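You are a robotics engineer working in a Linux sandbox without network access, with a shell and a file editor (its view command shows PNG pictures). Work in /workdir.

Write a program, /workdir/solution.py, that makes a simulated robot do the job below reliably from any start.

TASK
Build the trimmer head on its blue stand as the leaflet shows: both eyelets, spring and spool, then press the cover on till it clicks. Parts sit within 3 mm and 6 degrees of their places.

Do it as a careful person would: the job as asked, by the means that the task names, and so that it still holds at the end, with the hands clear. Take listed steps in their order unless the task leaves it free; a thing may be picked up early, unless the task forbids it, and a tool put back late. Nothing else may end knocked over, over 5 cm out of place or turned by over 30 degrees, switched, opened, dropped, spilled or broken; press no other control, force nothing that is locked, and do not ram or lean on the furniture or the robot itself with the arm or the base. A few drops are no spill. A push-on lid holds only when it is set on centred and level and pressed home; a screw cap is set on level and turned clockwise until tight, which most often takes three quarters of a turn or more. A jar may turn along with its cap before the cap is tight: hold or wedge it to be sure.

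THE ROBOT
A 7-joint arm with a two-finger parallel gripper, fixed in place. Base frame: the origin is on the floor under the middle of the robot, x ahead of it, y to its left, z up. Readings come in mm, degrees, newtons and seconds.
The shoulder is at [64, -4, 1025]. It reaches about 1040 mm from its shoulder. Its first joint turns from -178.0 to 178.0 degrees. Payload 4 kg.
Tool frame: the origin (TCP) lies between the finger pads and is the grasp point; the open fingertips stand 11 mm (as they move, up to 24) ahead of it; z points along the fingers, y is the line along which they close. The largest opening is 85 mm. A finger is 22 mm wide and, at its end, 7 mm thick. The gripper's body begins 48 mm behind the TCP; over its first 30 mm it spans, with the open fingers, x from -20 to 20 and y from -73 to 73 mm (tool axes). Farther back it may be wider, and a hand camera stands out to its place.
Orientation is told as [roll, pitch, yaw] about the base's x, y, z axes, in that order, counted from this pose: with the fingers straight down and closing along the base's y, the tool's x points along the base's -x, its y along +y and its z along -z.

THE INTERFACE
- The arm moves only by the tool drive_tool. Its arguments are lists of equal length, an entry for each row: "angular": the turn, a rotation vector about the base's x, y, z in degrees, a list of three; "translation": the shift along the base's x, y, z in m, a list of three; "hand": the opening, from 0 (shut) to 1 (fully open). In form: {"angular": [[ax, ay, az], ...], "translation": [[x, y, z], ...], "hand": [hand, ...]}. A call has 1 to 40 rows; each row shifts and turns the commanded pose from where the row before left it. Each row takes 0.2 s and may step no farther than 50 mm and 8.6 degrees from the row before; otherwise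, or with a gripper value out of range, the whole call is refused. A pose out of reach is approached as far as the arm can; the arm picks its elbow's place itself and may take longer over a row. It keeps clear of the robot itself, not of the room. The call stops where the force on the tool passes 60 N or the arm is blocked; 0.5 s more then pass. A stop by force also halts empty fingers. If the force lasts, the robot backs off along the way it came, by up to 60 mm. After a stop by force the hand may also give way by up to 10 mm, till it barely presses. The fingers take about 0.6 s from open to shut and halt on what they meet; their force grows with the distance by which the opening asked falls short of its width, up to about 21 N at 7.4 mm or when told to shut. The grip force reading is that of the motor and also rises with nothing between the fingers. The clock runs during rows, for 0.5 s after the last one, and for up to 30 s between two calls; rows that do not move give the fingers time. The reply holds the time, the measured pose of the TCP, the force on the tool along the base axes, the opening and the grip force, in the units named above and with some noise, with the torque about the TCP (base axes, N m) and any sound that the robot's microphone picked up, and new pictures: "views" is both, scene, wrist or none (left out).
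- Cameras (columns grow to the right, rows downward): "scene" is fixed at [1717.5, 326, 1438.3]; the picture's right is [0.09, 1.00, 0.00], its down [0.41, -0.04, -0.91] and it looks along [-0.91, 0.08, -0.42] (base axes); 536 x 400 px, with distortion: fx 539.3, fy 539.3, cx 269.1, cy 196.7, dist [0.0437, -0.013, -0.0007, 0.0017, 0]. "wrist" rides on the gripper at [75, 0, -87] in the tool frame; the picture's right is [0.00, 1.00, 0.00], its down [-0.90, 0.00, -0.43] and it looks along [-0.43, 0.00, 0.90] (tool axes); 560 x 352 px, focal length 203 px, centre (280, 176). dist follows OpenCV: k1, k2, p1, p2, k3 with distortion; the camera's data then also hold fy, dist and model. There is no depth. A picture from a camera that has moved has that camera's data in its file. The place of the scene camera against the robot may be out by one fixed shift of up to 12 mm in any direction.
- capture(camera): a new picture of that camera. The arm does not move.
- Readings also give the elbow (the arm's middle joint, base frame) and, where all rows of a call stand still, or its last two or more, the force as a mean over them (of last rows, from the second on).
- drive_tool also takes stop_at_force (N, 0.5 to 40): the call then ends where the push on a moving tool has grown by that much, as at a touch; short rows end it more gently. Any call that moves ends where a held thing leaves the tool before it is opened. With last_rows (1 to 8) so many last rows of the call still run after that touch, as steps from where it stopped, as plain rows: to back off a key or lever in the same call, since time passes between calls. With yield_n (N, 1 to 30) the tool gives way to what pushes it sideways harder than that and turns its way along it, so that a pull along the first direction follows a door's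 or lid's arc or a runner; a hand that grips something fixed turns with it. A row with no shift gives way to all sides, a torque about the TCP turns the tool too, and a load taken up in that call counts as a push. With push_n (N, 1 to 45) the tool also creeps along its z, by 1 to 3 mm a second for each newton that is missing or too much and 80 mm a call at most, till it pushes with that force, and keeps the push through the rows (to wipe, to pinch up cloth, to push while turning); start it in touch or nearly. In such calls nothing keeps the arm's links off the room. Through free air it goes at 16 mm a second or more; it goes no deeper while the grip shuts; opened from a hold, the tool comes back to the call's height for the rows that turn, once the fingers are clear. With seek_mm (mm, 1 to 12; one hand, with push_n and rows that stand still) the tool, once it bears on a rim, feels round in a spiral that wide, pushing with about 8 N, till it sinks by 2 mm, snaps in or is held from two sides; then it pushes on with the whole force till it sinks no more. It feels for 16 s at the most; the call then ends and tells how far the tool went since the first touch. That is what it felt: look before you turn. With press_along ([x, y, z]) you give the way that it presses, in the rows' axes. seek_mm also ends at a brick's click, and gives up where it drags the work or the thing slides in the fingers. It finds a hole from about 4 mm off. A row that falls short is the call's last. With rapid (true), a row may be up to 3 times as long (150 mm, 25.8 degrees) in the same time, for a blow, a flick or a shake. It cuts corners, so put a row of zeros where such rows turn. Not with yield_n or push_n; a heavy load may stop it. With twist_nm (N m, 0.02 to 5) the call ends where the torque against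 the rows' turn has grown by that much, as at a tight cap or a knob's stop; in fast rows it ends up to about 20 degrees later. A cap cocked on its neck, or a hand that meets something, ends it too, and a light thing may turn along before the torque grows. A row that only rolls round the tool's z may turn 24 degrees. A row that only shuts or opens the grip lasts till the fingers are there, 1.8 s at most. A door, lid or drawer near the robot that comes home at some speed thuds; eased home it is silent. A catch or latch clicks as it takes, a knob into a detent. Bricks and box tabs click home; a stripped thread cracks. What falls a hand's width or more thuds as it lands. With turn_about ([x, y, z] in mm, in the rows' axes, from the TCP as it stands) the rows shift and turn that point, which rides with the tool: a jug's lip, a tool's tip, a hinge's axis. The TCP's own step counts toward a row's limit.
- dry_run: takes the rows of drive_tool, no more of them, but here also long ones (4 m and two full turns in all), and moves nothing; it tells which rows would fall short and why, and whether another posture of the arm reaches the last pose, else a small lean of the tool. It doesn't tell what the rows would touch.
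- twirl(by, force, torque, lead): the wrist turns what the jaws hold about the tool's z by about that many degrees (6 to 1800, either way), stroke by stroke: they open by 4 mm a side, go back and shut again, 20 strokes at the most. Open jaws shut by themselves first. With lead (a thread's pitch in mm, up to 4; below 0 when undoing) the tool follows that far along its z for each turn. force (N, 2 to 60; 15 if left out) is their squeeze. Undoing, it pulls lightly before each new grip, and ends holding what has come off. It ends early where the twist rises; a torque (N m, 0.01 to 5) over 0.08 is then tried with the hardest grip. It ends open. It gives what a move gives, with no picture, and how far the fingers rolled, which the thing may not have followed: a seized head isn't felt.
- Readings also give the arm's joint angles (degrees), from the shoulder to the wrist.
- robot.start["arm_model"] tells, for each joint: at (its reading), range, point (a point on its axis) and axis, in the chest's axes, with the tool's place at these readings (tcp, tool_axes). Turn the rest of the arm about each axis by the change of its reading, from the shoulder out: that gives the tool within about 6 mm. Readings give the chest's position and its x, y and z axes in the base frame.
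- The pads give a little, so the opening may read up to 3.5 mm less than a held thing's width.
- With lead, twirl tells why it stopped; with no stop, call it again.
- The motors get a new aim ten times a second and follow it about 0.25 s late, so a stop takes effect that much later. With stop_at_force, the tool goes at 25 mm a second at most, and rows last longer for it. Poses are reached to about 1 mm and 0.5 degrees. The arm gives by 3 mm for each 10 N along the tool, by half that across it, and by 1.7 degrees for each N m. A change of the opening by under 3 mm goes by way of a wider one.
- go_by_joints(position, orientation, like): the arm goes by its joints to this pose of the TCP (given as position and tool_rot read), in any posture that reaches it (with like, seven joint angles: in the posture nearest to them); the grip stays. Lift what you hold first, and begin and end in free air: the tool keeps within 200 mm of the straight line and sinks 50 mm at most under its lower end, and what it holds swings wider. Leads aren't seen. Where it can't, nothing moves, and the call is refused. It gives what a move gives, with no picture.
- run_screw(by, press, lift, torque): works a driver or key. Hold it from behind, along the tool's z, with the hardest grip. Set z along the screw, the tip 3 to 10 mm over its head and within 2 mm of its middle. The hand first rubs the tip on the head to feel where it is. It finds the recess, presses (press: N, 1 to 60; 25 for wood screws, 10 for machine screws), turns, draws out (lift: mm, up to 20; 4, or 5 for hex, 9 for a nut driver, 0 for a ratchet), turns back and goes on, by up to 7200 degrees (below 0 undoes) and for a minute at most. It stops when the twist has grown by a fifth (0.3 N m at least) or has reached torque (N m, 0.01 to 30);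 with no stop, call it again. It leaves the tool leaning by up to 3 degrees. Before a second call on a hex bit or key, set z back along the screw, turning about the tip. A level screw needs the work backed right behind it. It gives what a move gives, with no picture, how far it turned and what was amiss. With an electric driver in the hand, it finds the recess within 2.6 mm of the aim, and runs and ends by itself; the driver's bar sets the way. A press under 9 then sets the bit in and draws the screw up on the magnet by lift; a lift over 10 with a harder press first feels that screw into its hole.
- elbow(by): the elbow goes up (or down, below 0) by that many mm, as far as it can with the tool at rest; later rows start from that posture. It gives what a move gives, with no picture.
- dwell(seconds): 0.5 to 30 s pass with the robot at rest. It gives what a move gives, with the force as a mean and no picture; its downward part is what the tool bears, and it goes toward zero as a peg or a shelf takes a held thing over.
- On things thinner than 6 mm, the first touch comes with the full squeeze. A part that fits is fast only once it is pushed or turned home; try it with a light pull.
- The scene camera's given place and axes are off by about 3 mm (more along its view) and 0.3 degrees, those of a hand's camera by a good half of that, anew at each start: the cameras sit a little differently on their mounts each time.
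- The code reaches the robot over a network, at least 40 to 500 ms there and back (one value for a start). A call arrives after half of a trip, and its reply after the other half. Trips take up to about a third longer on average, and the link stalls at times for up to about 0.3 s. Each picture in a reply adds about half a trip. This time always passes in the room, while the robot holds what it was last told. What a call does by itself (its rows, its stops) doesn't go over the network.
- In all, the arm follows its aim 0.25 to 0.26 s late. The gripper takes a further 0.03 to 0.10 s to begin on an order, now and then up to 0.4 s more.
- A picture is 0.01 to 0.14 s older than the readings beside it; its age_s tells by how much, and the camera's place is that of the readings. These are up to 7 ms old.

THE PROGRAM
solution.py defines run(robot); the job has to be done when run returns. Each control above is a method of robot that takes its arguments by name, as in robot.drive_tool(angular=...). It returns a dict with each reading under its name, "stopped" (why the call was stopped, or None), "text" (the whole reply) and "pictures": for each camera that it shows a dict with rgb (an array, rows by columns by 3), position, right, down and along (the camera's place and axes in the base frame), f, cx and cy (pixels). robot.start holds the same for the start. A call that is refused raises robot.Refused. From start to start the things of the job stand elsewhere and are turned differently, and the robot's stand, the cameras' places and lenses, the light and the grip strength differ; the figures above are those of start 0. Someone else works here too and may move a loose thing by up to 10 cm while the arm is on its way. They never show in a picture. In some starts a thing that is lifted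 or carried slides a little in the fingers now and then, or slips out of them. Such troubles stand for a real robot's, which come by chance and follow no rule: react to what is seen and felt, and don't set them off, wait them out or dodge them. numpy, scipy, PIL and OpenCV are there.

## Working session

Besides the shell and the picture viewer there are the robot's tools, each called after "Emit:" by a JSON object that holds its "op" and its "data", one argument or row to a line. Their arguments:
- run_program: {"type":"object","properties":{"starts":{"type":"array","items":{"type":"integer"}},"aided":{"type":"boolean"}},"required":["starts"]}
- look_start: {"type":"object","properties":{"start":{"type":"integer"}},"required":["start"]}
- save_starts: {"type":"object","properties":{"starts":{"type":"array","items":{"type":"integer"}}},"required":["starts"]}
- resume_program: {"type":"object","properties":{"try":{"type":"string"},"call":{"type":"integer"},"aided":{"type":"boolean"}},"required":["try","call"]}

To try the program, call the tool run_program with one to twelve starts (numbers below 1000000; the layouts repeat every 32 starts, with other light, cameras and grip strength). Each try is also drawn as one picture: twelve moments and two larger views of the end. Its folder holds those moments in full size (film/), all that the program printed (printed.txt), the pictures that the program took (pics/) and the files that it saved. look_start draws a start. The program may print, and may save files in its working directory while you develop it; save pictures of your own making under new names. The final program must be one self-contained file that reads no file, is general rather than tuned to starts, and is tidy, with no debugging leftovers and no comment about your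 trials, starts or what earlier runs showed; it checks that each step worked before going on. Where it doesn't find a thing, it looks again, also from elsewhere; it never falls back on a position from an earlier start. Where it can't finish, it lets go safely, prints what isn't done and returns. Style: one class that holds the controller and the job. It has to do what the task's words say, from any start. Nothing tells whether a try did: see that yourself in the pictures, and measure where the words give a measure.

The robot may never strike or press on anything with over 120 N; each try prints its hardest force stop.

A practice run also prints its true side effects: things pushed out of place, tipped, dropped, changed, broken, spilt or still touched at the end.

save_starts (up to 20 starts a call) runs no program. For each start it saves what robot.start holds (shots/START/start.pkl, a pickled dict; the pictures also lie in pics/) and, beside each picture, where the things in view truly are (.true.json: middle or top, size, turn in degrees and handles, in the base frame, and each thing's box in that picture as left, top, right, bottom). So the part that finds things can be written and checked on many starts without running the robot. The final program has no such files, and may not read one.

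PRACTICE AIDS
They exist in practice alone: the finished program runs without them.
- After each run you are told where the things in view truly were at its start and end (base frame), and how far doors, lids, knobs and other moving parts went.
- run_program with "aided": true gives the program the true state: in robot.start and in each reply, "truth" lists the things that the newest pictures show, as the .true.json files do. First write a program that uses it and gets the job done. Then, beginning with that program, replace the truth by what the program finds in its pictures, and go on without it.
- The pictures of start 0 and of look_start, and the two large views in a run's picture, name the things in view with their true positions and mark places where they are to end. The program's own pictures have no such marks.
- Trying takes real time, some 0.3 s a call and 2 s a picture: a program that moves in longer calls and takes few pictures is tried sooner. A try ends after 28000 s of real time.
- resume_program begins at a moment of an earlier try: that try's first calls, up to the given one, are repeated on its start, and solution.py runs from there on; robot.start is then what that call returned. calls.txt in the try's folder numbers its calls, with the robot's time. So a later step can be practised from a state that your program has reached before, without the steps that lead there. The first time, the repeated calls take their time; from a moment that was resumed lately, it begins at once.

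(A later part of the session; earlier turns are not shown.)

Emit:
{"op": "run_program", "data": {
  "starts": [1,2],
  "aided": true
}}

```text
start 1: the program crashed; ended at 462 s after 287 calls; force stops 0; side effects: none; picture: runs/012_start1/film.png
truly, at the start (base frame, mm): trimmer head stand middle [370.0, 366.0, 846.0], turned 34.0 degrees; line eyelet middle [530.0, 100.0, 809.0], turned -83.0 degrees; line eyelet middle [622.0, 70.0, 813.0], turned 40.0 degrees; feed spring middle [424.0, 215.0, 811.0], turned 103.0 degrees; line spool middle [530.0, 225.0, 835.0], turned -35.0 degrees; head cover middle [735.0, 159.0, 822.0], turned 107.0 degrees; blue head parts tray middle [604.0, 202.0, 810.0], turned -45.0 degrees; filing kit lid middle [657.0, 441.0, 826.0], turned to -0.0 degrees (shut 0.0, open 120.0); filing kit pack middle [657.0, 441.0, 808.0], turned -47.0 degrees; file handle middle [643.0, 486.0, 814.0], turned -48.0 degrees
truly, at the end (base frame, mm): trimmer head stand middle [370.0, 366.0, 846.0], turned 34.0 degrees; line eyelet middle [327.0, 336.0, 873.0], turned 34.0 degrees; line spool middle [370.0, 365.0, 881.0], turned -21.0 degrees; head cover middle [370.0, 366.0, 885.0], turned -147.0 degrees
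truly, parts that move: filing kit lid turns from 0 (shut) to 120 (open) degrees: -0 at the start, -0 to -0 on the way, -0 at the end; left guide roller turns from -36000 (shut) to 36000 (open) degrees: -36000 at the start, -36000 to -36000 on the way, -36000 at the end; right guide roller turns from -36000 (shut) to 36000 (open) degrees: -36000 at the start, -36000 to -36000 on the way, -36000 at the end
Setback: the spring is not on its seat. Setback: the housing is not in sight. Setback: the housing is not in sight. Setback: the housing is not in sight. done 6 calls 287 pics 85 real 469
Traceback (most recent call last):
  File "solution.py", line 1138, in attempt
    step(*details)
    ~~~~^^^^^^^^^^
  File "solution.py", line 1101, in mount
    if not self.is_seated(part, seat):
           ~~~~~~~~~~~~~~^^^^^^^^^^^^
  File "solution.py", line 1221, in g
    try: r=f(s,*a,**k)
           ~^^^^^^^^^^
  File "solution.py", line 1080, in is_seated
    self.find(self.housing)
    ~~~~~~~~~^^^^^^^^^^^^^^
  File "solution.py", line 708, in find
    self.survey()
    ~~~~~~~~~~~^^
  File "solution.py", line 1221, in g
    try: r=f(s,*a,**k)
           ~^^^^^^^^^^
  File "solution.py", line 621, in survey
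    raise RuntimeError("the housing is not in sight")
RuntimeError: the housing is not in sight

During handling of the above exception, another exception occurred:

Traceback (most recent call last):
  File "solution.py", line 1234, in run
    with contextlib.redirect_stdout(f): b.build()
                                        ~~~~~~~^^
  File "solution.py", line 1154, in build
    while steps and self.attempt(*steps[0][1:]):
                    ~~~~~~~~~~~~^^^^^^^^^^^^^^^
  File "solution.py", line 1209, in attempt
    return super().attempt(*a)
           ~~~~~~~~~~~~~~~^^^^
  File "solution.py", line 1142, in attempt
    self.let_go()
    ~~~~~~~~~~~^^
  File "solution.py", line 1212, in let_go
    if s.fails>MAXFAIL: raise SystemError('too many')
                        ^^^^^^^^^^^^^^^^^^^^^^^^^^^^^
SystemError: too many

start 2: the program crashed; ended at 823 s after 491 calls; force stops 0; side effects: none; picture: runs/012_start2/film.png
truly, at the start (base frame, mm): trimmer head stand middle [454.0, 398.0, 846.0], turned -139.0 degrees; line eyelet middle [520.0, 481.0, 809.0], turned 75.0 degrees; line eyelet middle [728.0, 293.0, 809.0], turned -66.0 degrees; feed spring middle [630.0, 201.0, 815.0], turned 71.0 degrees; line spool middle [612.0, 290.0, 835.0], turned -47.0 degrees; head cover middle [720.0, 170.0, 824.0], turned -47.0 degrees; trimmer head leaflet middle [245.0, 668.0, 933.0], turned -47.0 degrees; blue head parts tray middle [649.0, 214.0, 810.0], turned -47.0 degrees
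truly, at the end (base frame, mm): trimmer head stand middle [454.0, 398.0, 846.0], turned -139.0 degrees; line eyelet middle [492.0, 432.0, 873.0], turned -140.0 degrees; line eyelet middle [414.0, 364.0, 873.0], turned 41.0 degrees; line spool middle [454.0, 398.0, 881.0], turned -37.0 degrees; head cover middle [454.0, 398.0, 885.0], turned 41.0 degrees; trimmer head leaflet middle [245.0, 668.0, 933.0], turned -47.0 degrees
truly, parts that move: filing kit lid turns from 0 (shut) to 120 (open) degrees: -0 at the start, -0 to -0 on the way, -0 at the end; left guide roller turns from -36000 (shut) to 36000 (open) degrees: -36000 at the start, -36000 to -36000 on the way, -36000 at the end; right guide roller turns from -36000 (shut) to 36000 (open) degrees: -36000 at the start, -36000 to -36000 on the way, -36000 at the end
Setback: the fingers did not close on the spring. Setback: the camera cannot get there. Setback: the housing is not in sight. Setback: the housing is not in sight. done 6 calls 491 pics 144 real 751
Traceback (most recent call last):
  File "solution.py", line 1138, in attempt
    step(*details)
    ~~~~^^^^^^^^^^
  File "solution.py", line 1101, in mount
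    if not self.is_seated(part, seat):
           ~~~~~~~~~~~~~~^^^^^^^^^^^^
  File "solution.py", line 1221, in g
    try: r=f(s,*a,**k)
           ~^^^^^^^^^^
  File "solution.py", line 1080, in is_seated
    self.find(self.housing)
    ~~~~~~~~~^^^^^^^^^^^^^^
  File "solution.py", line 708, in find
    self.survey()
    ~~~~~~~~~~~^^
  File "solution.py", line 1221, in g
    try: r=f(s,*a,**k)
           ~^^^^^^^^^^
  File "solution.py", line 621, in survey
    raise RuntimeError("the housing is not in sight")
RuntimeError: the housing is not in sight

During handling of the above exception, another exception occurred:

Traceback (most recent call last):
  File "solution.py", line 1234, in run
    with contextlib.redirect_stdout(f): b.build()
                                        ~~~~~~~^^
  File "solution.py", line 1154, in build
    while steps and self.attempt(*steps[0][1:]):
                    ~~~~~~~~~~~~^^^^^^^^^^^^^^^
  File "solution.py", line 1209, in attempt
    return super().attempt(*a)
           ~~~~~~~~~~~~~~~^^^^
  File "solution.py", line 1142, in attempt
    self.let_go()
    ~~~~~~~~~~~^^
  File "solution.py", line 1212, in let_go
    if s.fails>MAXFAIL: raise SystemError('too many')
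                        ^^^^^^^^^^^^^^^^^^^^^^^^^^^^^
SystemError: too many
```

```bash
cd /workdir && wc -l src/*.py | tail -15; cut -c1-190 runs/012_start1/trace.txt | sed 's/\[ */[/g; s/  */ /g' | head -120
```

```text
   96 src/a_head.py
   56 src/b_geom.py
   88 src/c_motion.py
  169 src/d_vision.py
   79 src/dev.py
   87 src/e_models.py
   74 src/exp1.py
   22 src/exp2.py
  267 src/f_find.py
  121 src/g_plan.py
  190 src/h_handle.py
   84 src/i_job.py
 1333 total
 #-1 c0 survey
Done: looking over the bench.
 #5 c17 search housing 0.65 [370.1 364.1 881.3]
 #6 c19 inspect housing sup 0.62 [369. 363.6 881.3] y34.1 t0.0 ERR [-1. -2.4 -0.7] yaw 0.1 tilt0
 #12 c31 cal [-0.7 -2. -1.5 -0.2 -0. 0.1] [370.8 364.7 882.2] y34.0 t0.0 ERR [0.8 -1.3 0.2] yaw 0.0 tilt0 board True j [72.4, 18.6, 27.6, 108.2, -12.1, 31.9, -124.3]
Done: measuring the housing.
 #13 c33 search housing 0.84 [370.8 364.7 882.2]
 #14 c35 inspect housing sup 0.92 [370.9 364.9 882.2] y33.9 t0.0 ERR [0.9 -1.1 0.2] yaw -0.1 tilt0
 #14 c35 is_seated eyelet sup 0.47 [413.7 393.7 885.5] y33.8 t1.0 ERR [-116.4 293.7 67.5] yaw -63.2 tilt0
 #14 c35 seated eyelet False
 #14 c35 look_round
 #23 c53 search eyelet 0.83 [622.2 68.9 820.2]
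 #23 c53 inspect eyelet sup 0.96 [621.8 69.1 819.8] y39.8 t0.0 ERR [-0.2 -0.9 -2.2] yaw -0.2 tilt0
 #23 c53 take eyelet slant 0 turn 90 True [621.8 69.1 819.8] y39.8 t0.0 ERR [-0.2 -0.9 -2.2] yaw -0.2 tilt0
 #24 c56 take eyelet sup 0.97 [621.8 69.2 821.7] y39.9 t0.0 ERR [-0.2 -0.8 -0.3] yaw -0.1 tilt0
 #24 c62 held w 10.2 [0.3 0. 14.7]
 #24 c62 insert
 #25 c66 check_hover housing sup 0.93 [370.9 364.9 882.2] y33.9 t0.0 ERR [0.9 -1.1 0.2] yaw -0.1 tilt0
 #25 c75 stop [413.6 395.1 911.4] F [-0.5, 2.5, 0.1] w 10.2 stopped in row 7: the force on the tool changed by as much as was asked; the commanded pose now lies on the row's line, as far al
 #25 c76 release [412.9 395.6 881.5] y-145.9 t0.3 ERR [-1.2 1.7 -0.5] yaw 0.1 tilt1 F [-4.2, 2.4, 5.3] rel [51.9 2.1 -0.7]
 #26 c82 search housing 0.85 [370.9 364.9 882.2]
 #27 c86 inspect housing sup 0.89 [371. 364.8 882.2] y34.1 t0.0 ERR [1. -1.2 0.2] yaw 0.1 tilt0
 #27 c86 is_seated eyelet sup 0.90 [414. 393.3 881.5] y33.9 t1.0 ERR [0.2 -0.6 -0.5] yaw -0.1 tilt0
 #27 c86 seated eyelet True
Done: first eyelet.
 #28 c90 search housing 0.85 [371. 364.8 882.2]
 #29 c94 inspect housing sup 0.89 [370.8 364.8 882.2] y34.2 t0.0 ERR [0.8 -1.2 0.2] yaw 0.2 tilt0
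 #29 c94 is_seated eyelet sup 0.31 [327.3 335.6 882.2] y32.9 t1.2 ERR [-86.6 -58.6 0.2] yaw -1.1 tilt0
 #29 c94 seated eyelet False
 #30 c97 search eyelet 0.84 [530.2 98.8 820.2]
 #30 c97 inspect eyelet sup 0.98 [530.2 98.5 818.4] y96.9 t0.0 ERR [0.2 -1.5 0.4] yaw -0.1 tilt0
 #30 c97 take eyelet slant 0 turn 90 True [530.2 98.5 818.4] y96.9 t0.0 ERR [0.2 -1.5 0.4] yaw -0.1 tilt0
 #31 c100 take eyelet sup 0.97 [530.2 98.5 817.7] y96.6 t0.0 ERR [0.2 -1.5 -0.3] yaw -0.4 tilt0
 #31 c104 held w 10.0 [-0.4 0. 14.3]
 #31 c104 insert
 #32 c108 check_hover housing sup 0.89 [370.8 364.8 882.2] y34.2 t0.0 ERR [0.8 -1.2 0.2] yaw 0.2 tilt0
 #32 c110 stop [327. 336.6 897.8] F [0.3, -0.7, 0.4] w 10.0 stopped in row 15: the force on the tool changed by as much as was asked; the commanded pose now lies on the row's line, as far 
 #32 c110 release [327.2 336.3 883.5] y-145.9 t0.2 ERR [0.3 0.3 1.5] yaw 0.1 tilt0 F [0.3, -0.7, 0.4] rel [-52. 0.9 1.3]
 #33 c114 search housing 0.82 [370.8 364.8 882.2]
 #34 c118 inspect housing sup 0.87 [370.9 364.7 882.2] y34.1 t0.0 ERR [0.9 -1.3 0.2] yaw 0.1 tilt0
 #34 c118 is_seated eyelet sup 0.98 [327.7 335. 881.7] y34.3 t1.2 ERR [0.5 -1.1 -0.3] yaw 0.3 tilt0
 #34 c118 seated eyelet True
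Done: second eyelet.
 #35 c120 search housing 0.80 [370.9 364.7 882.2]
 #36 c124 inspect housing sup 0.87 [370.9 364.7 882.2] y33.9 t0.0 ERR [0.9 -1.3 0.2] yaw -0.1 tilt0
 #36 c124 is_seated spring sup 0.39 [371.1 366. 869.5] y33.9 t2.3 ERR [-53.1 150.6 47.5] yaw -69.1 tilt0
 #36 c124 seated spring False
 #37 c126 search spring 0.86 [424.2 213.8 824.2]
 #37 c126 inspect spring sup 0.81 [423.9 213.4 823.4] y0.0 t0.0 ERR [-0.1 -1.6 1.4] yaw 77.0 tilt0
 #37 c126 take spring slant 0 turn -150 True [423.9 213.4 823.4] y0.0 t0.0 ERR [-0.1 -1.6 1.4] yaw 77.0 tilt0
 #38 c129 take spring sup 0.76 [423.9 213.4 822.8] y0.0 t0.0 ERR [-0.1 -1.6 0.8] yaw 77.0 tilt0
 #38 c141 held w 21.1 [0.3 0. 9.3]
 #38 c141 insert
 #39 c144 check_hover housing sup 0.88 [370.9 364.7 882.2] y33.9 t0.0 ERR [0.9 -1.3 0.2] yaw -0.1 tilt0
 #39 c146 stop [370.8 364.5 876.8] F [-0.4, -0.1, -0.5] w 21.1 stopped in row 22: the force on the tool changed by as much as was asked; the commanded pose now lies on the row's line, as fa
 #39 c146 release [371. 364.8 867.5] y18.8 t0.1 ERR [-0. -0.3 0.5] yaw 76.8 tilt0 F [-0.4, -0.1, -0.5] rel [0.1 -0. -14.6]
 #40 c150 search housing 0.82 [370.9 364.7 882.2]
 #41 c154 inspect housing sup 0.86 [370.8 364.7 882.2] y33.9 t0.0 ERR [0.8 -1.3 0.2] yaw -0.1 tilt0
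 #41 c154 is_seated spring sup 0.55 [369.9 363.5 865.5] y34.0 t0.8 ERR [-1.3 -1.4 -1.5] yaw -88.0 tilt0
 #41 c154 seated spring False
Setback: the spring is not on its seat.
 #42 c156 search housing 0.84 [370.8 364.7 882.2]
 #43 c160 inspect housing sup 0.87 [370.8 364.8 882.2] y34.0 t0.0 ERR [0.8 -1.2 0.2] yaw 0.0 tilt0
 #43 c160 is_seated spring sup 0.74 [371.5 364.1 867.2] y34.0 t3.2 ERR [0.1 -1.4 0.2] yaw -88.0 tilt0
 #43 c160 seated spring True
Done: spring.
 #44 c162 search housing 0.82 [370.8 364.8 882.2]
 #45 c166 inspect housing sup 0.88 [370.8 364.7 882.2] y34.1 t0.0 ERR [0.8 -1.3 0.2] yaw 0.1 tilt0
 #45 c166 is_seated spool sup 0.21 [370.1 364.9 912.2] y34.1 t1.3 ERR [-159.2 141. 46.7] yaw 70.1 tilt0
 #45 c166 seated spool False
 #46 c170 search spool 0.71 [530.1 224.1 862.3]
 #47 c172 inspect spool sup 0.92 [530.1 223.5 864.1] y-0.0 t0.3 ERR [0. -0.6 -1.4] yaw 36.0 tilt0
 #47 c172 take spool slant 0 turn -150 True [530.1 223.5 864.1] y-0.0 t0.3 ERR [0. -0.6 -1.4] yaw 36.0 tilt0
 #48 c175 take spool sup 0.87 [530.1 223.5 864.3] y-0.0 t0.3 ERR [-0. -0.6 -1.2] yaw 36.0 tilt0
 #48 c184 held w 43.6 [-0.7 0. 0.4]
 #48 c184 insert
 #49 c188 check_hover spool sup 0.77 [372.6 365. 967.5] y18.6 t1.0 ERR [1. -0.7 -1. ] yaw 39.6 tilt1
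 #49 c188 check_hover housing sup 0.85 [370.8 364.7 882.2] y34.1 t0.0 ERR [0.8 -1.3 0.2] yaw 0.1 tilt0
 #49 c190 stop [370.5 365.6 910.8] F [1.0, 1.9, 0.4] w 43.3 stopped in row 20: the force on the tool changed by as much as was asked; the commanded pose now lies on the row's line, as far a
 #49 c190 release [370.9 364.6 910.9] y19.1 t0.7 ERR [1.1 -0.1 -0.6] yaw 40.1 tilt0 F [1.0, 1.9, 0.4] rel [-0. -0.2 28.8]
 #50 c196 search housing 0.79 [370.8 364.7 882.2]
 #51 c200 inspect housing sup 0.88 [371. 364.7 882.2] y34.2 t0.0 ERR [1. -1.3 0.2] yaw 0.2 tilt0
 #51 c200 is_seated spool sup 0.94 [370.7 364.5 910.6] y34.2 t0.2 ERR [0.6 -0.6 -0.9] yaw 55.2 tilt0
 #51 c200 seated spool True
Done: spool.
 #52 c204 search housing 0.81 [371. 364.7 882.2]
 #53 c208 inspect housing sup 0.89 [371. 364.9 882.2] y34.0 t0.0 ERR [1. -1.1 0.2] yaw -0.0 tilt0
 #53 c208 is_seated cover sup 0.38 [370.1 364.2 901.9] y33.9 t2.0 ERR [-363.7 205.7 61.9] yaw -73.1 tilt8
 #53 c208 seated cover False
 #54 c210 search cover 0.60 [735.1 156.1 837.3]
 #55 c212 inspect cover sup 0.98 [735.2 159.7 840. ] y-0.1 t8.0 ERR [0.8 -0.8 0.2] yaw 72.9 tilt8
 #58 c218 tabs -71.5 0.69
 #59 c220 tabs -72.5 0.75
 #59 c220 take cover slant 8 turn -165 True [735.2 159.8 839.9] y-72.3 t8.0 ERR [0.9 -0.7 0.1] yaw 0.7 tilt8
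 #60 c223 take cover sup 0.95 [735.1 159.8 840.1] y-72.3 t8.1 ERR [0.8 -0.7 0.2] yaw 0.7 tilt8
 #60 c231 held w 56.0 [1.6 0. 9.5]
 #60 c231 insert
 #61 c235 check_hover cover sup 0.93 [370.4 362.3 944.3] y33.9 t0.9 ERR [0.1 -0.7 0.3] yaw 0.9 tilt1
 #61 c235 check_hover housing sup 0.68 [371. 364.9 882.2] y34.0 t0.0 ERR [1. -1.1 0.2] yaw -0.0 tilt0
 #61 c239 stop [369.2 364.6 912.5] F [0.3, -1.1, -1.4] w 56.0 heard: snap | stopped in row 14: the force on the tool changed by as much as was asked; the commanded pose now lies on the row'
 #61 c239 release [370.9 364.6 903.2] y33.7 t0.2 ERR [0.9 -1.4 0.2] yaw 0.7 tilt0 F [0.3, -1.1, -1.4] rel [-0.2 -0.2 21. ]
 #62 c243 search housing 0.15 [379. 370.9 882.2]
 #62 c243 look_round
 #66 c251 survey
Setback: the housing is not in sight.
 #72 c263 survey
Setback: the housing is not in sight.
 #78 c275 survey
Setback: the housing is not in sight.
```

```bash
cd /workdir && ls && wc -l src/* && cat src/a_head.py src/b_geom.py src/c_motion.py
```

```text
base.py
build.sh
g_house.py
g_parts.py
geo.py
lay.py
mont.py
o1
o2
off.py
old
pics
runs
shots
solution.py
src
start0
t.py
t2.py
v
   96 src/a_head.py
   56 src/b_geom.py
   88 src/c_motion.py
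  169 src/d_vision.py
   79 src/dev.py
   87 src/e_models.py
   74 src/exp1.py
   22 src/exp2.py
  267 src/f_find.py
  121 src/g_plan.py
  190 src/h_handle.py
   84 src/i_job.py
 1333 total
"""Builds the trimmer head on its stand: both eyelets, spring, spool, then the cover.

Lengths are in mm and angles in degrees; a pose is a 4 x 4 matrix in the base frame.
Things are found by laying edge models over pictures from the wrist camera.
"""
from itertools import product
from types import SimpleNamespace

import cv2
import numpy as np
from scipy.spatial.transform import Rotation

UP = np.array([0.0, 0.0, 1.0])

# The arm and its hand.
HAND_DOWN = np.diag([-1.0, 1.0, -1.0])
CAMERA_IN_TOOL = np.array([75.0, 0.0, -87.0])
CAMERA_PITCH, FULL_OPENING, PAD_HALF = 25.5, 85.0, 11.0
UPPER_ARM, FOREARM, HAND_LENGTH, WRIST_REACH = 420.8, 314.4, 309.5, 729.0

# Housing: origin in the middle of its rim, eyelet slots on x, cover notches on y.
RIM_HEIGHT, RIM_INNER, RIM_OUTER, HOUSING_DEPTH = 82.0, 50.0, 54.0, 37.0
SLOT_HALF, SLOT_DEPTH, POST_END, NOTCH_ANGLE = 6.6, 18.0, 13.0, 76.4
SLOT_RADIUS, SHAFT_RADIUS, SHAFT_TOP = 52.0, 6.0, 11.0
BASE_SIZE = np.array([150.0, 120.0, 10.0])

# The loose parts have their origin in the middle of their top.
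EYELET_SIZE, WEB_SIZE = np.array([10.0, 20.0, 18.0]), np.array([5.0, 12.0])
SPRING_RADIUS, SPRING_BORE, SPRING_HEIGHT = 10.7, 8.5, 22.0
KNOB_RADIUS, FLANGE_RADIUS, FLANGE_DROP, SPOOL_HEIGHT = 20.0, 42.0, 28.4, 61.0
HOLE_RADIUS, COLLAR_RADIUS, DISC_RADIUS, DISC_DROP = 22.9, 28.0, 55.1, 17.8
COVER_HEIGHT, TAB_RADIUS, TAB_HALF = 36.0, 54.0, 11
SPOOL_SEAT, COVER_SEAT = 28.5, 21.0

# The leaflet leans back from its foot, which lies along its x.
BOARD_HALF, BOARD_HEIGHT, BOARD_LEAN, BOARD_DEPTH = 210.0, 265.0, 153.0, 193.0

# Other things on the bench are low; a part is lifted over them before it is carried.
CLUTTER_HEIGHT, LIFT = 26.0, 38.0


class TrimmerBuilder:
    """Holds the arm's controller, the vision and the job."""

    def __init__(self, robot):
        self.robot = robot
        self.reading = robot.start
        joints = np.array(robot.start["arm_model"]["point"])
        self.shoulder = robot.start["chest position"] + np.append(joints[0, :2], joints[1, 2])
        self.opening = FULL_OPENING
        self.camera_fix = np.zeros(6)
        self.hand_shapes = {}
        self.bench = self.board = self.held = self.in_hand = None
        self.sync_aim()
        self.views, self.surveys, self.blocked = [], 0, []
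        self.picked_at = None

        self.housing = self.part(
            "housing", self.housing_edges, "red", [(RIM_OUTER, 0), (RIM_OUTER, -HOUSING_DEPTH)],
            yaws=range(0, 180, 6), freedom=[3, 3, 0, 0, 0, 4])
        self.eyelet = self.part(
            "eyelet", self.eyelet_edges, "shiny", [(11.2, 0), (11.2, -EYELET_SIZE[2])],
            yaws=range(0, 180, 10), freedom=[2, 2, 2, 0, 0, 5], width=EYELET_SIZE[0], grip=11,
            turns=(0, 180), entry=SLOT_DEPTH,
            nudges=[self.pose((x, y, 0)) for x, y in
                    ((0, 0), (0, 1), (0, -1), (0.8, 0), (-0.8, 0), (0, 2.2), (0, -2.2))])
        around = [self.pose()] + [self.pose(self.bearing(a) * 2.5) for a in (0, 180, 90, 270)]
        self.spring = self.part(
            "spring", self.spring_edges, "shiny",
            [(SPRING_RADIUS, 0), (SPRING_RADIUS, -SPRING_HEIGHT)],
            yaws=[0], freedom=[2, 2, 2, 0, 0, 0], width=2 * SPRING_RADIUS, grip=16,
            turns=range(0, 360, 15), entry=HOUSING_DEPTH + SHAFT_TOP, nudges=around)
        self.spool = self.part(
            "spool", self.spool_edges, "pale",
            [(KNOB_RADIUS + 1.5, 0), (FLANGE_RADIUS, -FLANGE_DROP), (FLANGE_RADIUS, -SPOOL_HEIGHT)],
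            yaws=[0], freedom=[3, 3, 4, 3, 3, 0], width=2 * KNOB_RADIUS + 2, grip=23,
            turns=range(0, 360, 15), entry=SPOOL_HEIGHT + SHAFT_TOP - SPOOL_SEAT, nudges=around)
        self.cover = self.part(
            "cover", self.cover_edges, "yellow",
            [(COLLAR_RADIUS, 0), (DISC_RADIUS, 3 - DISC_DROP), (DISC_RADIUS, -COVER_HEIGHT)],
            yaws=[0], freedom=[3, 3, 6, 6, 6, 0], width=2 * COLLAR_RADIUS + 1, grip=12,
            turns=(0, 180), entry=SPOOL_SEAT,
            nudges=[self.pose(yaw=yaw) for yaw in (0, 3.5, -3.5, 7, -7, 10.5, -10.5)])

    @staticmethod
    def part(name, edges, tint, rings, **traits):
        """What is known of a part.

        rings: radii and heights of circles that enclose it. yaws: turns that look different.
        freedom: how far a first guess may be off. width, grip: how wide and deep it is held.
        turns: the turns at which it fits. entry: how far over its seat it begins to engage.
        nudges: where to try it, one after the other.
        """
        return SimpleNamespace(name=name, edges=edges, tint=tint, rings=rings,
                               radius=rings[-1][0], height=-rings[-1][1], small=rings[-1][0] < 20,
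                               pose=None, seat=None, views=[], ruled_out=[], **traits)

    # -------------------------------------------------------------- geometry

    @staticmethod
    def turned(vector):
        """Rotation matrix of a rotation vector."""
        return Rotation.from_rotvec(np.asarray(vector, float), degrees=True).as_matrix()

    @staticmethod
    def turn_between(start, end):
        return Rotation.from_matrix(end[:3, :3] @ start[:3, :3].T).as_rotvec(degrees=True)

    @classmethod
    def pose(cls, position=(0, 0, 0), yaw=0.0, axes=None):
        pose = np.eye(4)
        pose[:3, :3] = cls.turned(UP * yaw) if axes is None else axes
        pose[:3, 3] = position
        return pose

    @classmethod
    def raised(cls, pose, by):
        return cls.pose(UP * by) @ pose

    @staticmethod
    def apply(pose, points):
        return np.asarray(points, float) @ pose[:3, :3].T + pose[:3, 3]

    @staticmethod
    def heading(vector):
        return float(np.degrees(np.arctan2(vector[1], vector[0])))

    @staticmethod
    def bearing(angle):
        return np.array([np.cos(np.radians(angle)), np.sin(np.radians(angle)), 0.0])

    @staticmethod
    def wrapped(angle, period=360.0):
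        return (angle + period / 2) % period - period / 2

    @staticmethod
    def tilt(axis):
        return float(np.degrees(np.arctan2(np.hypot(axis[0], axis[1]), axis[2])))

    @staticmethod
    def apart(one, other):
        """Distance between two points as seen from above."""
        return np.linalg.norm((np.asarray(one) - other)[..., :2], axis=-1)

    @staticmethod
    def lattice(half, step, heights=(0.0,)):
        """Points of a square grid round the origin."""
        ticks = np.arange(-(half // step), half // step + 1) * float(step)
        return np.stack(np.meshgrid(ticks, ticks, heights, indexing="ij"), -1).reshape(-1, 3)

    def azimuth(self, point):
        return self.heading(point - self.shoulder)

    # ---------------------------------------------------------------- motion

    @property
    def tool(self):
        axes = Rotation.from_euler("xyz", self.reading["tool_rot"], degrees=True).as_matrix()
        return self.pose(self.reading["position"], axes=axes @ HAND_DOWN)

    @property
    def width(self):
        return float(self.reading["gripper_width"])

    def station(self, tool, last_joint=0.0):
        """A tool pose as position, yaw and lean; the yaw counts the last joint's whole turns."""
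        lean = self.bearing(self.heading(tool[:3, 2]) - 90) * self.tilt(-tool[:3, 2])
        yaw = self.heading(self.turned(-lean) @ -tool[:3, 0])
        near = self.azimuth(tool[:3, 3]) - 180 + last_joint
        return np.concatenate([tool[:3, 3], [near + self.wrapped(yaw - near)], lean])

    def tool_at(self, station):
        return self.pose(station[:3], axes=self.turned(station[4:])
                         @ self.turned(UP * station[3]) @ HAND_DOWN)

    def leaning(self, point, yaw, lean):
        """The hand at a point, turned by yaw, its fingers leant away from the shoulder."""
        return self.tool_at(np.r_[point, yaw, self.bearing(self.azimuth(point) - 90) * lean])

    def between(self, start, end, step):
        """Tool poses along the straight way from one station to another."""
        change = end - start
        count = max(np.linalg.norm(change[:3]) / step,
                    (abs(change[3]) + np.linalg.norm(change[4:])) / 8)
        return [self.tool_at(start + share * change)
                for share in np.linspace(0, 1, int(np.ceil(count)) + 1)]

    def sync_aim(self):
        """Takes the measured pose as the commanded one."""
        self.aim = self.station(self.tool, self.reading["joint angles"][6])

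    def drive(self, station=None, step=35.0, rest=0, **options):
        """Goes straight to a station and stands for `rest` rows. False if it was stopped."""
        station = self.aim if station is None else station
        poses = self.between(self.aim, station, step)
        poses += poses[-1:] * max(rest, len(poses) == 1)
        shifts = [((b - a)[:3, 3] / 1000).tolist() for a, b in zip(poses, poses[1:])]
        turns = [self.turn_between(a, b).round(6).tolist() for a, b in zip(poses, poses[1:])]
        for first in range(0, len(shifts), 40):
            rows = slice(first, first + 40)
            self.reading = self.robot.drive_tool(
                angular=turns[rows], translation=shifts[rows],
                hand=[self.opening / FULL_OPENING] * len(shifts[rows]), **options)
            stopped = self.reading["stopped"] or "out of reach" in self.reading["text"]
            if stopped:
                self.sync_aim()
            if self.held and self.width < 0.6 * self.held.width:
                lost, self.held = self.held, None
                lost.pose = self.pose(np.append(self.tool[:2, 3], self.bench + lost.height))
                raise RuntimeError(f"the {lost.name} slipped out of the fingers")
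            if stopped:
                return False
        self.aim = station
        return True

    def shift(self, by, turn=(0, 0, 0), **options):
        return self.drive(self.aim + np.r_[by, turn[2], turn[0], turn[1], 0], **options)

    def lower(self, by, force, step=2.5):
        """Goes down gently. False if something pushed back that hard on the way."""
        return self.shift(-UP * by, step=step, stop_at_force=force)

    def settle(self, goal, tolerance=0.4):
        """Nudges the aim till the fingertips are where the goal pose has them."""
        for _ in range(8):
            miss = self.apply(goal - self.tool, UP * 30)
            turn = self.turn_between(self.tool, goal)
            if np.linalg.norm(miss * [1, 1, 0.4]) < tolerance and abs(turn).max() < 1:
                return
            self.shift(miss * (1 if np.linalg.norm(miss) > 3 else 0.7),
                       turn * (1 if abs(turn).max() > 2 else 0.5), step=10, rest=2)

    def set_opening(self, opening):
        self.opening = float(np.clip(opening, 0.0, FULL_OPENING))
        self.drive(rest=2)

    def load(self):
        """Mean upward force on the resting tool."""
        self.drive(rest=4)
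        return self.reading["ft_force"][2]
```

```bash
cd /workdir && cat src/d_vision.py src/e_models.py
```

```text
    # -------------------------------------------------------------- pictures

    def snap(self, with_load=False):
        """A wrist picture of the resting arm; what it holds is masked out unless asked for."""
        self.drive(rest=2, views="wrist")
        view = self.view_of(self.reading["pictures"]["wrist"], self.tool, self.width)
        if self.held and not with_load:
            return self.without(view, self.hull(self.held, self.tool @ self.in_hand))
        return view

    def view_of(self, picture, tool, width):
        axes = np.stack([picture["right"], picture["down"], picture["along"]], 1)
        image = cv2.GaussianBlur(picture["rgb"].astype(np.float32), (0, 0), 0.6)
        view = SimpleNamespace(
            image=image, tints=self.tints_of(image), grain=self.grain_of(image),
            camera=self.pose(picture["position"], axes=Rotation.from_matrix(axes).as_matrix()),
            focal=picture["f"], centre=np.array([picture["cx"], picture["cy"]]) - 0.5,
            clear=np.zeros(image.shape[:2], np.uint8))
        view.clear[2:300, 2:-2] = 1
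        for corners in self.finger_hulls(width):
            view = self.without(view, self.apply(tool, corners))
        return view

    def without(self, view, corners):
        """The view, with the convex body that has these corners masked out."""
        hull = cv2.convexHull(np.round(self.project(view, corners)).astype(np.int32))
        clear = cv2.fillConvexPoly(view.clear.copy(), hull, 0)
        return SimpleNamespace(**{**vars(view), "clear": cv2.polylines(clear, [hull], True, 0, 2)})

    @staticmethod
    def tints_of(image):
        """How red, yellow, blue, pale and shiny each pixel is, from 0 to 1."""
        red, green, blue = np.moveaxis(image, 2, 0)
        level, pale = image.max(2) + 15, image.min(2) / 255
        tints = {"red": (red - np.maximum(green, blue)) / level * 4 - 0.6,
                 "yellow": (np.minimum(red, green) - blue) / level * 4 - 0.4,
                 "blue": (blue - red) / level * 4 - 0.2,
                 "pale": pale,
                 "shiny": cv2.morphologyEx(pale, cv2.MORPH_GRADIENT, np.ones((3, 3))) * 4 - 0.15}
        return {name: np.clip(tint, 0, 1) for name, tint in tints.items()}

    @staticmethod
    def grain_of(image):
        """Direction of the edges at each pixel, as a doubled-angle vector of length 0 to 1."""
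        across, down = (cv2.Scharr(image, -1, *order) / 32 for order in ((1, 0), (0, 1)))
        parts = [across ** 2 - down ** 2, 2 * across * down, across ** 2 + down ** 2]
        tensor = cv2.GaussianBlur(np.stack([part.sum(2) for part in parts], 2), (0, 0), 0.6)
        return tensor[..., :2] / (tensor[..., 2:] + 60)

    def camera_of(self, view, fix=None):
        fix = self.camera_fix if fix is None else fix
        return view.camera @ self.pose(fix[:3], axes=self.turned(fix[3:]))

    def project(self, view, points, fix=None):
        camera = self.camera_of(view, fix)
        local = (np.asarray(points, float) - camera[:3, 3]) @ camera[:3, :3]
        return view.centre + view.focal * local[..., :2] / np.maximum(local[..., 2:], 1.0)

    @staticmethod
    def sample(image, pixels, mode=cv2.INTER_LINEAR):
        flat = pixels.reshape(-1, 2).astype(np.float32)
        sheet = np.pad(flat, ((0, 256 - len(flat) % 256), (0, 0))).reshape(-1, 256, 2)
        values = cv2.remap(image, sheet, None, mode).reshape(-1, *image.shape[2:])
        return values[:len(flat)].reshape(pixels.shape[:-1] + image.shape[2:])

    def in_clear(self, view, pixels):
        return self.sample(view.clear, pixels, cv2.INTER_NEAREST) > 0

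    def tint_at(self, views, tint, points):
        """Mean tint of points over the views that show them, and how many do."""
        total, count = 0.0, 0
        for view in views:
            pixels = self.project(view, points)
            seen = self.in_clear(view, pixels)
            total, count = total + seen * self.sample(view.tints[tint], pixels), count + seen
        return total / np.maximum(count, 1), count

    # -------------------------------------------------------- laying models

    def outline(self, model, pose, view):
        """A model's visible edge points, their pixels and the edges' normals there."""
        points, tangents = model(self.apply(np.linalg.inv(pose), self.camera_of(view)[:3, 3]))
        pixels = self.project(view, self.apply(pose, points))
        along = self.project(view, self.apply(pose, points + 0.1 * tangents)) - pixels
        normals = along[:, ::-1] * [-1, 1] / (np.linalg.norm(along, axis=1)[:, None] + 1e-9)
        return points, pixels, normals

    def search(self, model, poses, shifts, views):
        """Tries each pose at each shift. Gives the best and how well its edges' directions fit."""
        best = None, -1.0
        for pose in poses:
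            total, count, most = np.zeros(len(shifts)), 0, 20
            for view in views:
                points, pixels, normals = self.outline(model, pose, view)
                most = max(most, len(points) // 2)
                if self.in_clear(view, pixels).any():
                    pixels = self.project(view, self.apply(pose, points) + shifts[:, None])
                    seen = self.in_clear(view, pixels)
                    doubled = np.stack([normals ** 2 @ [1, -1], 2 * normals.prod(1)], 1)
                    total += ((self.sample(view.grain, pixels) * doubled).sum(2) * seen).sum(1)
                    count = count + seen.sum(1)
            scores = total / np.maximum(count, most)
            if scores.max() > best[1]:
                best = self.pose(shifts[scores.argmax()]) @ pose, scores.max()
        return best

    def find_edges(self, view, pixels, normals, reach):
        """Offset along each normal of the clearest edge nearby, and its contrast."""
        offsets = np.arange(-reach - 1, reach + 1.01, 0.25)
        across = pixels[:, None] + normals[:, None] * offsets[:, None]
        along = normals[:, None, ::-1] * [0.8, -0.8]
        profile = sum(self.sample(view.image, across + k * along, cv2.INTER_CUBIC)
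                      for k in (-1, 0, 1)) / 3
        slope = np.linalg.norm(profile[:, 4:] - profile[:, :-4], axis=2)
        before, middle, after = slope[:, :-2], slope[:, 1:-1], slope[:, 2:]
        offsets = offsets[3:-3]
        merit = middle * ((middle >= before) & (middle > after)) \
            * np.exp(-0.5 * (offsets / reach) ** 2)
        best = np.arange(len(pixels)), merit.argmax(1)
        bend = before[best] - 2 * middle[best] + after[best] - 1e-6
        fine = 0.125 * np.clip((before[best] - after[best]) / bend, -1, 1)
        return offsets[best[1]] + fine, middle[best] * (merit[best] > 0)

    def match(self, model, pose, view, reach):
        """Pairs the visible edge points of a model with edges in a picture."""
        points, pixels, normals = self.outline(model, pose, view)
        offsets, contrast = self.find_edges(view, pixels, normals, reach)
        seen = self.in_clear(view, pixels)
        return SimpleNamespace(view=view, points=points[seen], normals=normals[seen],
                               pixels=(pixels + normals * offsets[:, None])[seen],
                               offsets=offsets[seen], found=contrast[seen] > 3.0)

    def fit(self, model, pose, views, freedom, reaches=(3, 2, 1.5), calibrate=False):
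        """Moves a model's edges onto those in the pictures; may refine the camera's mount too.

        `freedom` is how far the pose may be off along and about its own axes (0: fixed).
        """
        spread = np.concatenate([freedom, np.array([2, 2, 2, 0.2, 0.2, 0.2]) * calibrate])
        free = np.flatnonzero(spread)
        state = np.concatenate([np.zeros(6), self.camera_fix])

        def moved(state):
            return pose @ self.pose(state[:3], axes=self.turned(state[3:6]))

        def misses(state, matches):
            placed = moved(state)
            return np.concatenate([
                ((self.project(m.view, self.apply(placed, m.points), state[6:]) - m.pixels)
                 * m.normals).sum(1)[m.found] for m in matches])

        for reach in reaches:
            matches = [self.match(model, moved(state), view, reach) for view in views]
            for _ in range(4):
                miss = misses(state, matches)
                slopes = np.stack([(misses(state + 1e-3 * np.eye(12)[k], matches) - miss) / 1e-3
                                   for k in free], 1)
                weighted = slopes.T / (1 + (miss / (0.25 * reach)) ** 2)
                prior = 1.0 / spread[free] ** 2
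                state[free] -= np.linalg.solve(weighted @ slopes + np.diag(prior),
                                               weighted @ miss + prior * state[free])
            self.camera_fix = state[6:].copy()
        return moved(state)

    def support(self, model, pose, views):
        """Share of a model's visible edge points that lie on an edge in the pictures."""
        matches = [self.match(model, pose, view, 2.0) for view in views]
        hits = np.concatenate([m.found & (abs(m.offsets) < 0.8) for m in matches])
        return hits.sum() / max(len(hits), 20)
    # -------------------------------------------------- edges of the parts

    @staticmethod
    def line(start, end, count):
        start, end = np.array(start, float), np.array(end, float)
        shares = np.arange(1, count + 1)[:, None] / (count + 1)
        return np.stack([start + shares * (end - start),
                         np.tile((end - start) / np.linalg.norm(end - start), (count, 1))])

    @staticmethod
    def arc(radius, height, count, first=0.0, last=360.0):
        angle = np.radians(first + (last - first) * (np.arange(count) + 0.5) / count)
        cos, sin, zero = np.cos(angle), np.sin(angle), np.zeros(count)
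        return np.stack([np.stack([radius * cos, radius * sin, zero + height], 1),
                         np.stack([-sin, cos, zero], 1)])

    @staticmethod
    def mirrored(quarter):
        quarter = np.concatenate(quarter, 1)
        return np.concatenate([quarter * [x, y, 1] for x in (1, -1) for y in (1, -1)], 1)

    @staticmethod
    def unhidden(edges, eye, solid, depth):
        """The edge points from which the way to the eye does not pass through the solid."""
        way = eye - edges[0]
        way /= np.linalg.norm(way, axis=1)[:, None]
        path = edges[0][:, None] + way[:, None] * np.linspace(1.0, depth, 40)[:, None]
        x, y, z = abs(path[..., 0]), abs(path[..., 1]), path[..., 2]
        return edges[:, ~solid(x, y, z, np.hypot(x, y)).any(1)]

    def housing_edges(self, eye):
        notch = self.bearing(NOTCH_ANGLE)
        long, wide, base = BASE_SIZE / [2, 2, 1] - UP * RIM_HEIGHT
        quarter = [self.line(RIM_INNER * notch, RIM_OUTER * notch, 3),
                   self.line((RIM_INNER, SLOT_HALF, 0), (RIM_OUTER, SLOT_HALF, 0), 3),
                   self.line((long, 0, base), (long, wide, base), 6),
                   self.line((0, wide, base), (long, wide, base), 7)]
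        for radius in (RIM_INNER, RIM_OUTER):
            quarter += [self.arc(radius, 0, 16, 17, NOTCH_ANGLE - 2),
                        self.line((radius, SLOT_HALF, 0), (radius, POST_END, 0), 2),
                        self.arc(radius, -SLOT_DEPTH, 3, NOTCH_ANGLE + 3, 90)]

        def solid(x, y, z, radius):
            wall = (abs(radius - SLOT_RADIUS) < 1.7) & (y > SLOT_HALF) & (x > 12.5) & (z < -0.3)
            bowl = (radius < RIM_OUTER + 2) & (abs(z + 30) < 11)
            return wall | bowl | ((radius < SHAFT_RADIUS + 2) & (z < SHAFT_TOP + 2))
        return self.unhidden(self.mirrored(quarter), eye, solid, 100.0)

    def eyelet_edges(self, eye):
        (thick, long, _), (groove, web) = EYELET_SIZE / 2, WEB_SIZE / 2
        quarter = []
        for z in (0, -EYELET_SIZE[2]):
            quarter += [self.line((thick, -0.5, z), (thick, long, z), 3 if z else 6),
                        self.line((groove, web, z), (groove, long, z), 1 if z else 2),
                        self.line((groove, long, z), (thick, long, z), 1 if z else 2),
                        self.line((-0.5, web, z), (groove, web, z), 1 if z else 2)]
        quarter.append(self.line((thick, long, 0), (thick, long, -EYELET_SIZE[2]), 3))

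        def solid(x, y, z, _radius):
            body = (x < thick) & (y < long) & (z < 0) & (z > -EYELET_SIZE[2])
            return body & ((x > groove) | (y < web))
        return self.unhidden(self.mirrored(quarter), eye, solid, 20.0)

    def spring_edges(self, eye):
        edges = np.concatenate([self.arc(SPRING_RADIUS, 0, 36),
                                self.arc(SPRING_RADIUS, -SPRING_HEIGHT, 18),
                                self.arc(SPRING_BORE, -SPRING_HEIGHT, 12)], 1)
        return self.unhidden(edges, eye, lambda x, y, z, radius: (z < 0)
                             & (radius < SPRING_RADIUS) & (radius > SPRING_BORE), 25.0)

    def spool_edges(self, eye):
        edges = np.concatenate([self.arc(KNOB_RADIUS, 0, 36),
                                self.arc(FLANGE_RADIUS, -FLANGE_DROP, 72)], 1)
        return self.unhidden(edges, eye, lambda x, y, z, radius:
                             (radius < KNOB_RADIUS + 3) & (z < -0.1), 50.0)

    def cover_edges(self, eye):
        edges = np.concatenate([self.arc(HOLE_RADIUS, 0, 48), self.arc(COLLAR_RADIUS, 0, 24),
                                self.arc(DISC_RADIUS, -DISC_DROP, 90)], 1)
        return self.unhidden(edges, eye, lambda x, y, z, radius:
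                             (radius < COLLAR_RADIUS + 3) & (z < -0.1), 40.0)


    def board_edges(self, _eye):
        foot, top = np.array([BOARD_HALF, 0, 0]), np.array([BOARD_HALF, BOARD_LEAN, BOARD_HEIGHT])
        corners = [foot, top, top * [-1, 1, 1], -foot]
        return np.concatenate([self.line(corners[k - 1], corners[k], 25) for k in range(4)], 1)
```

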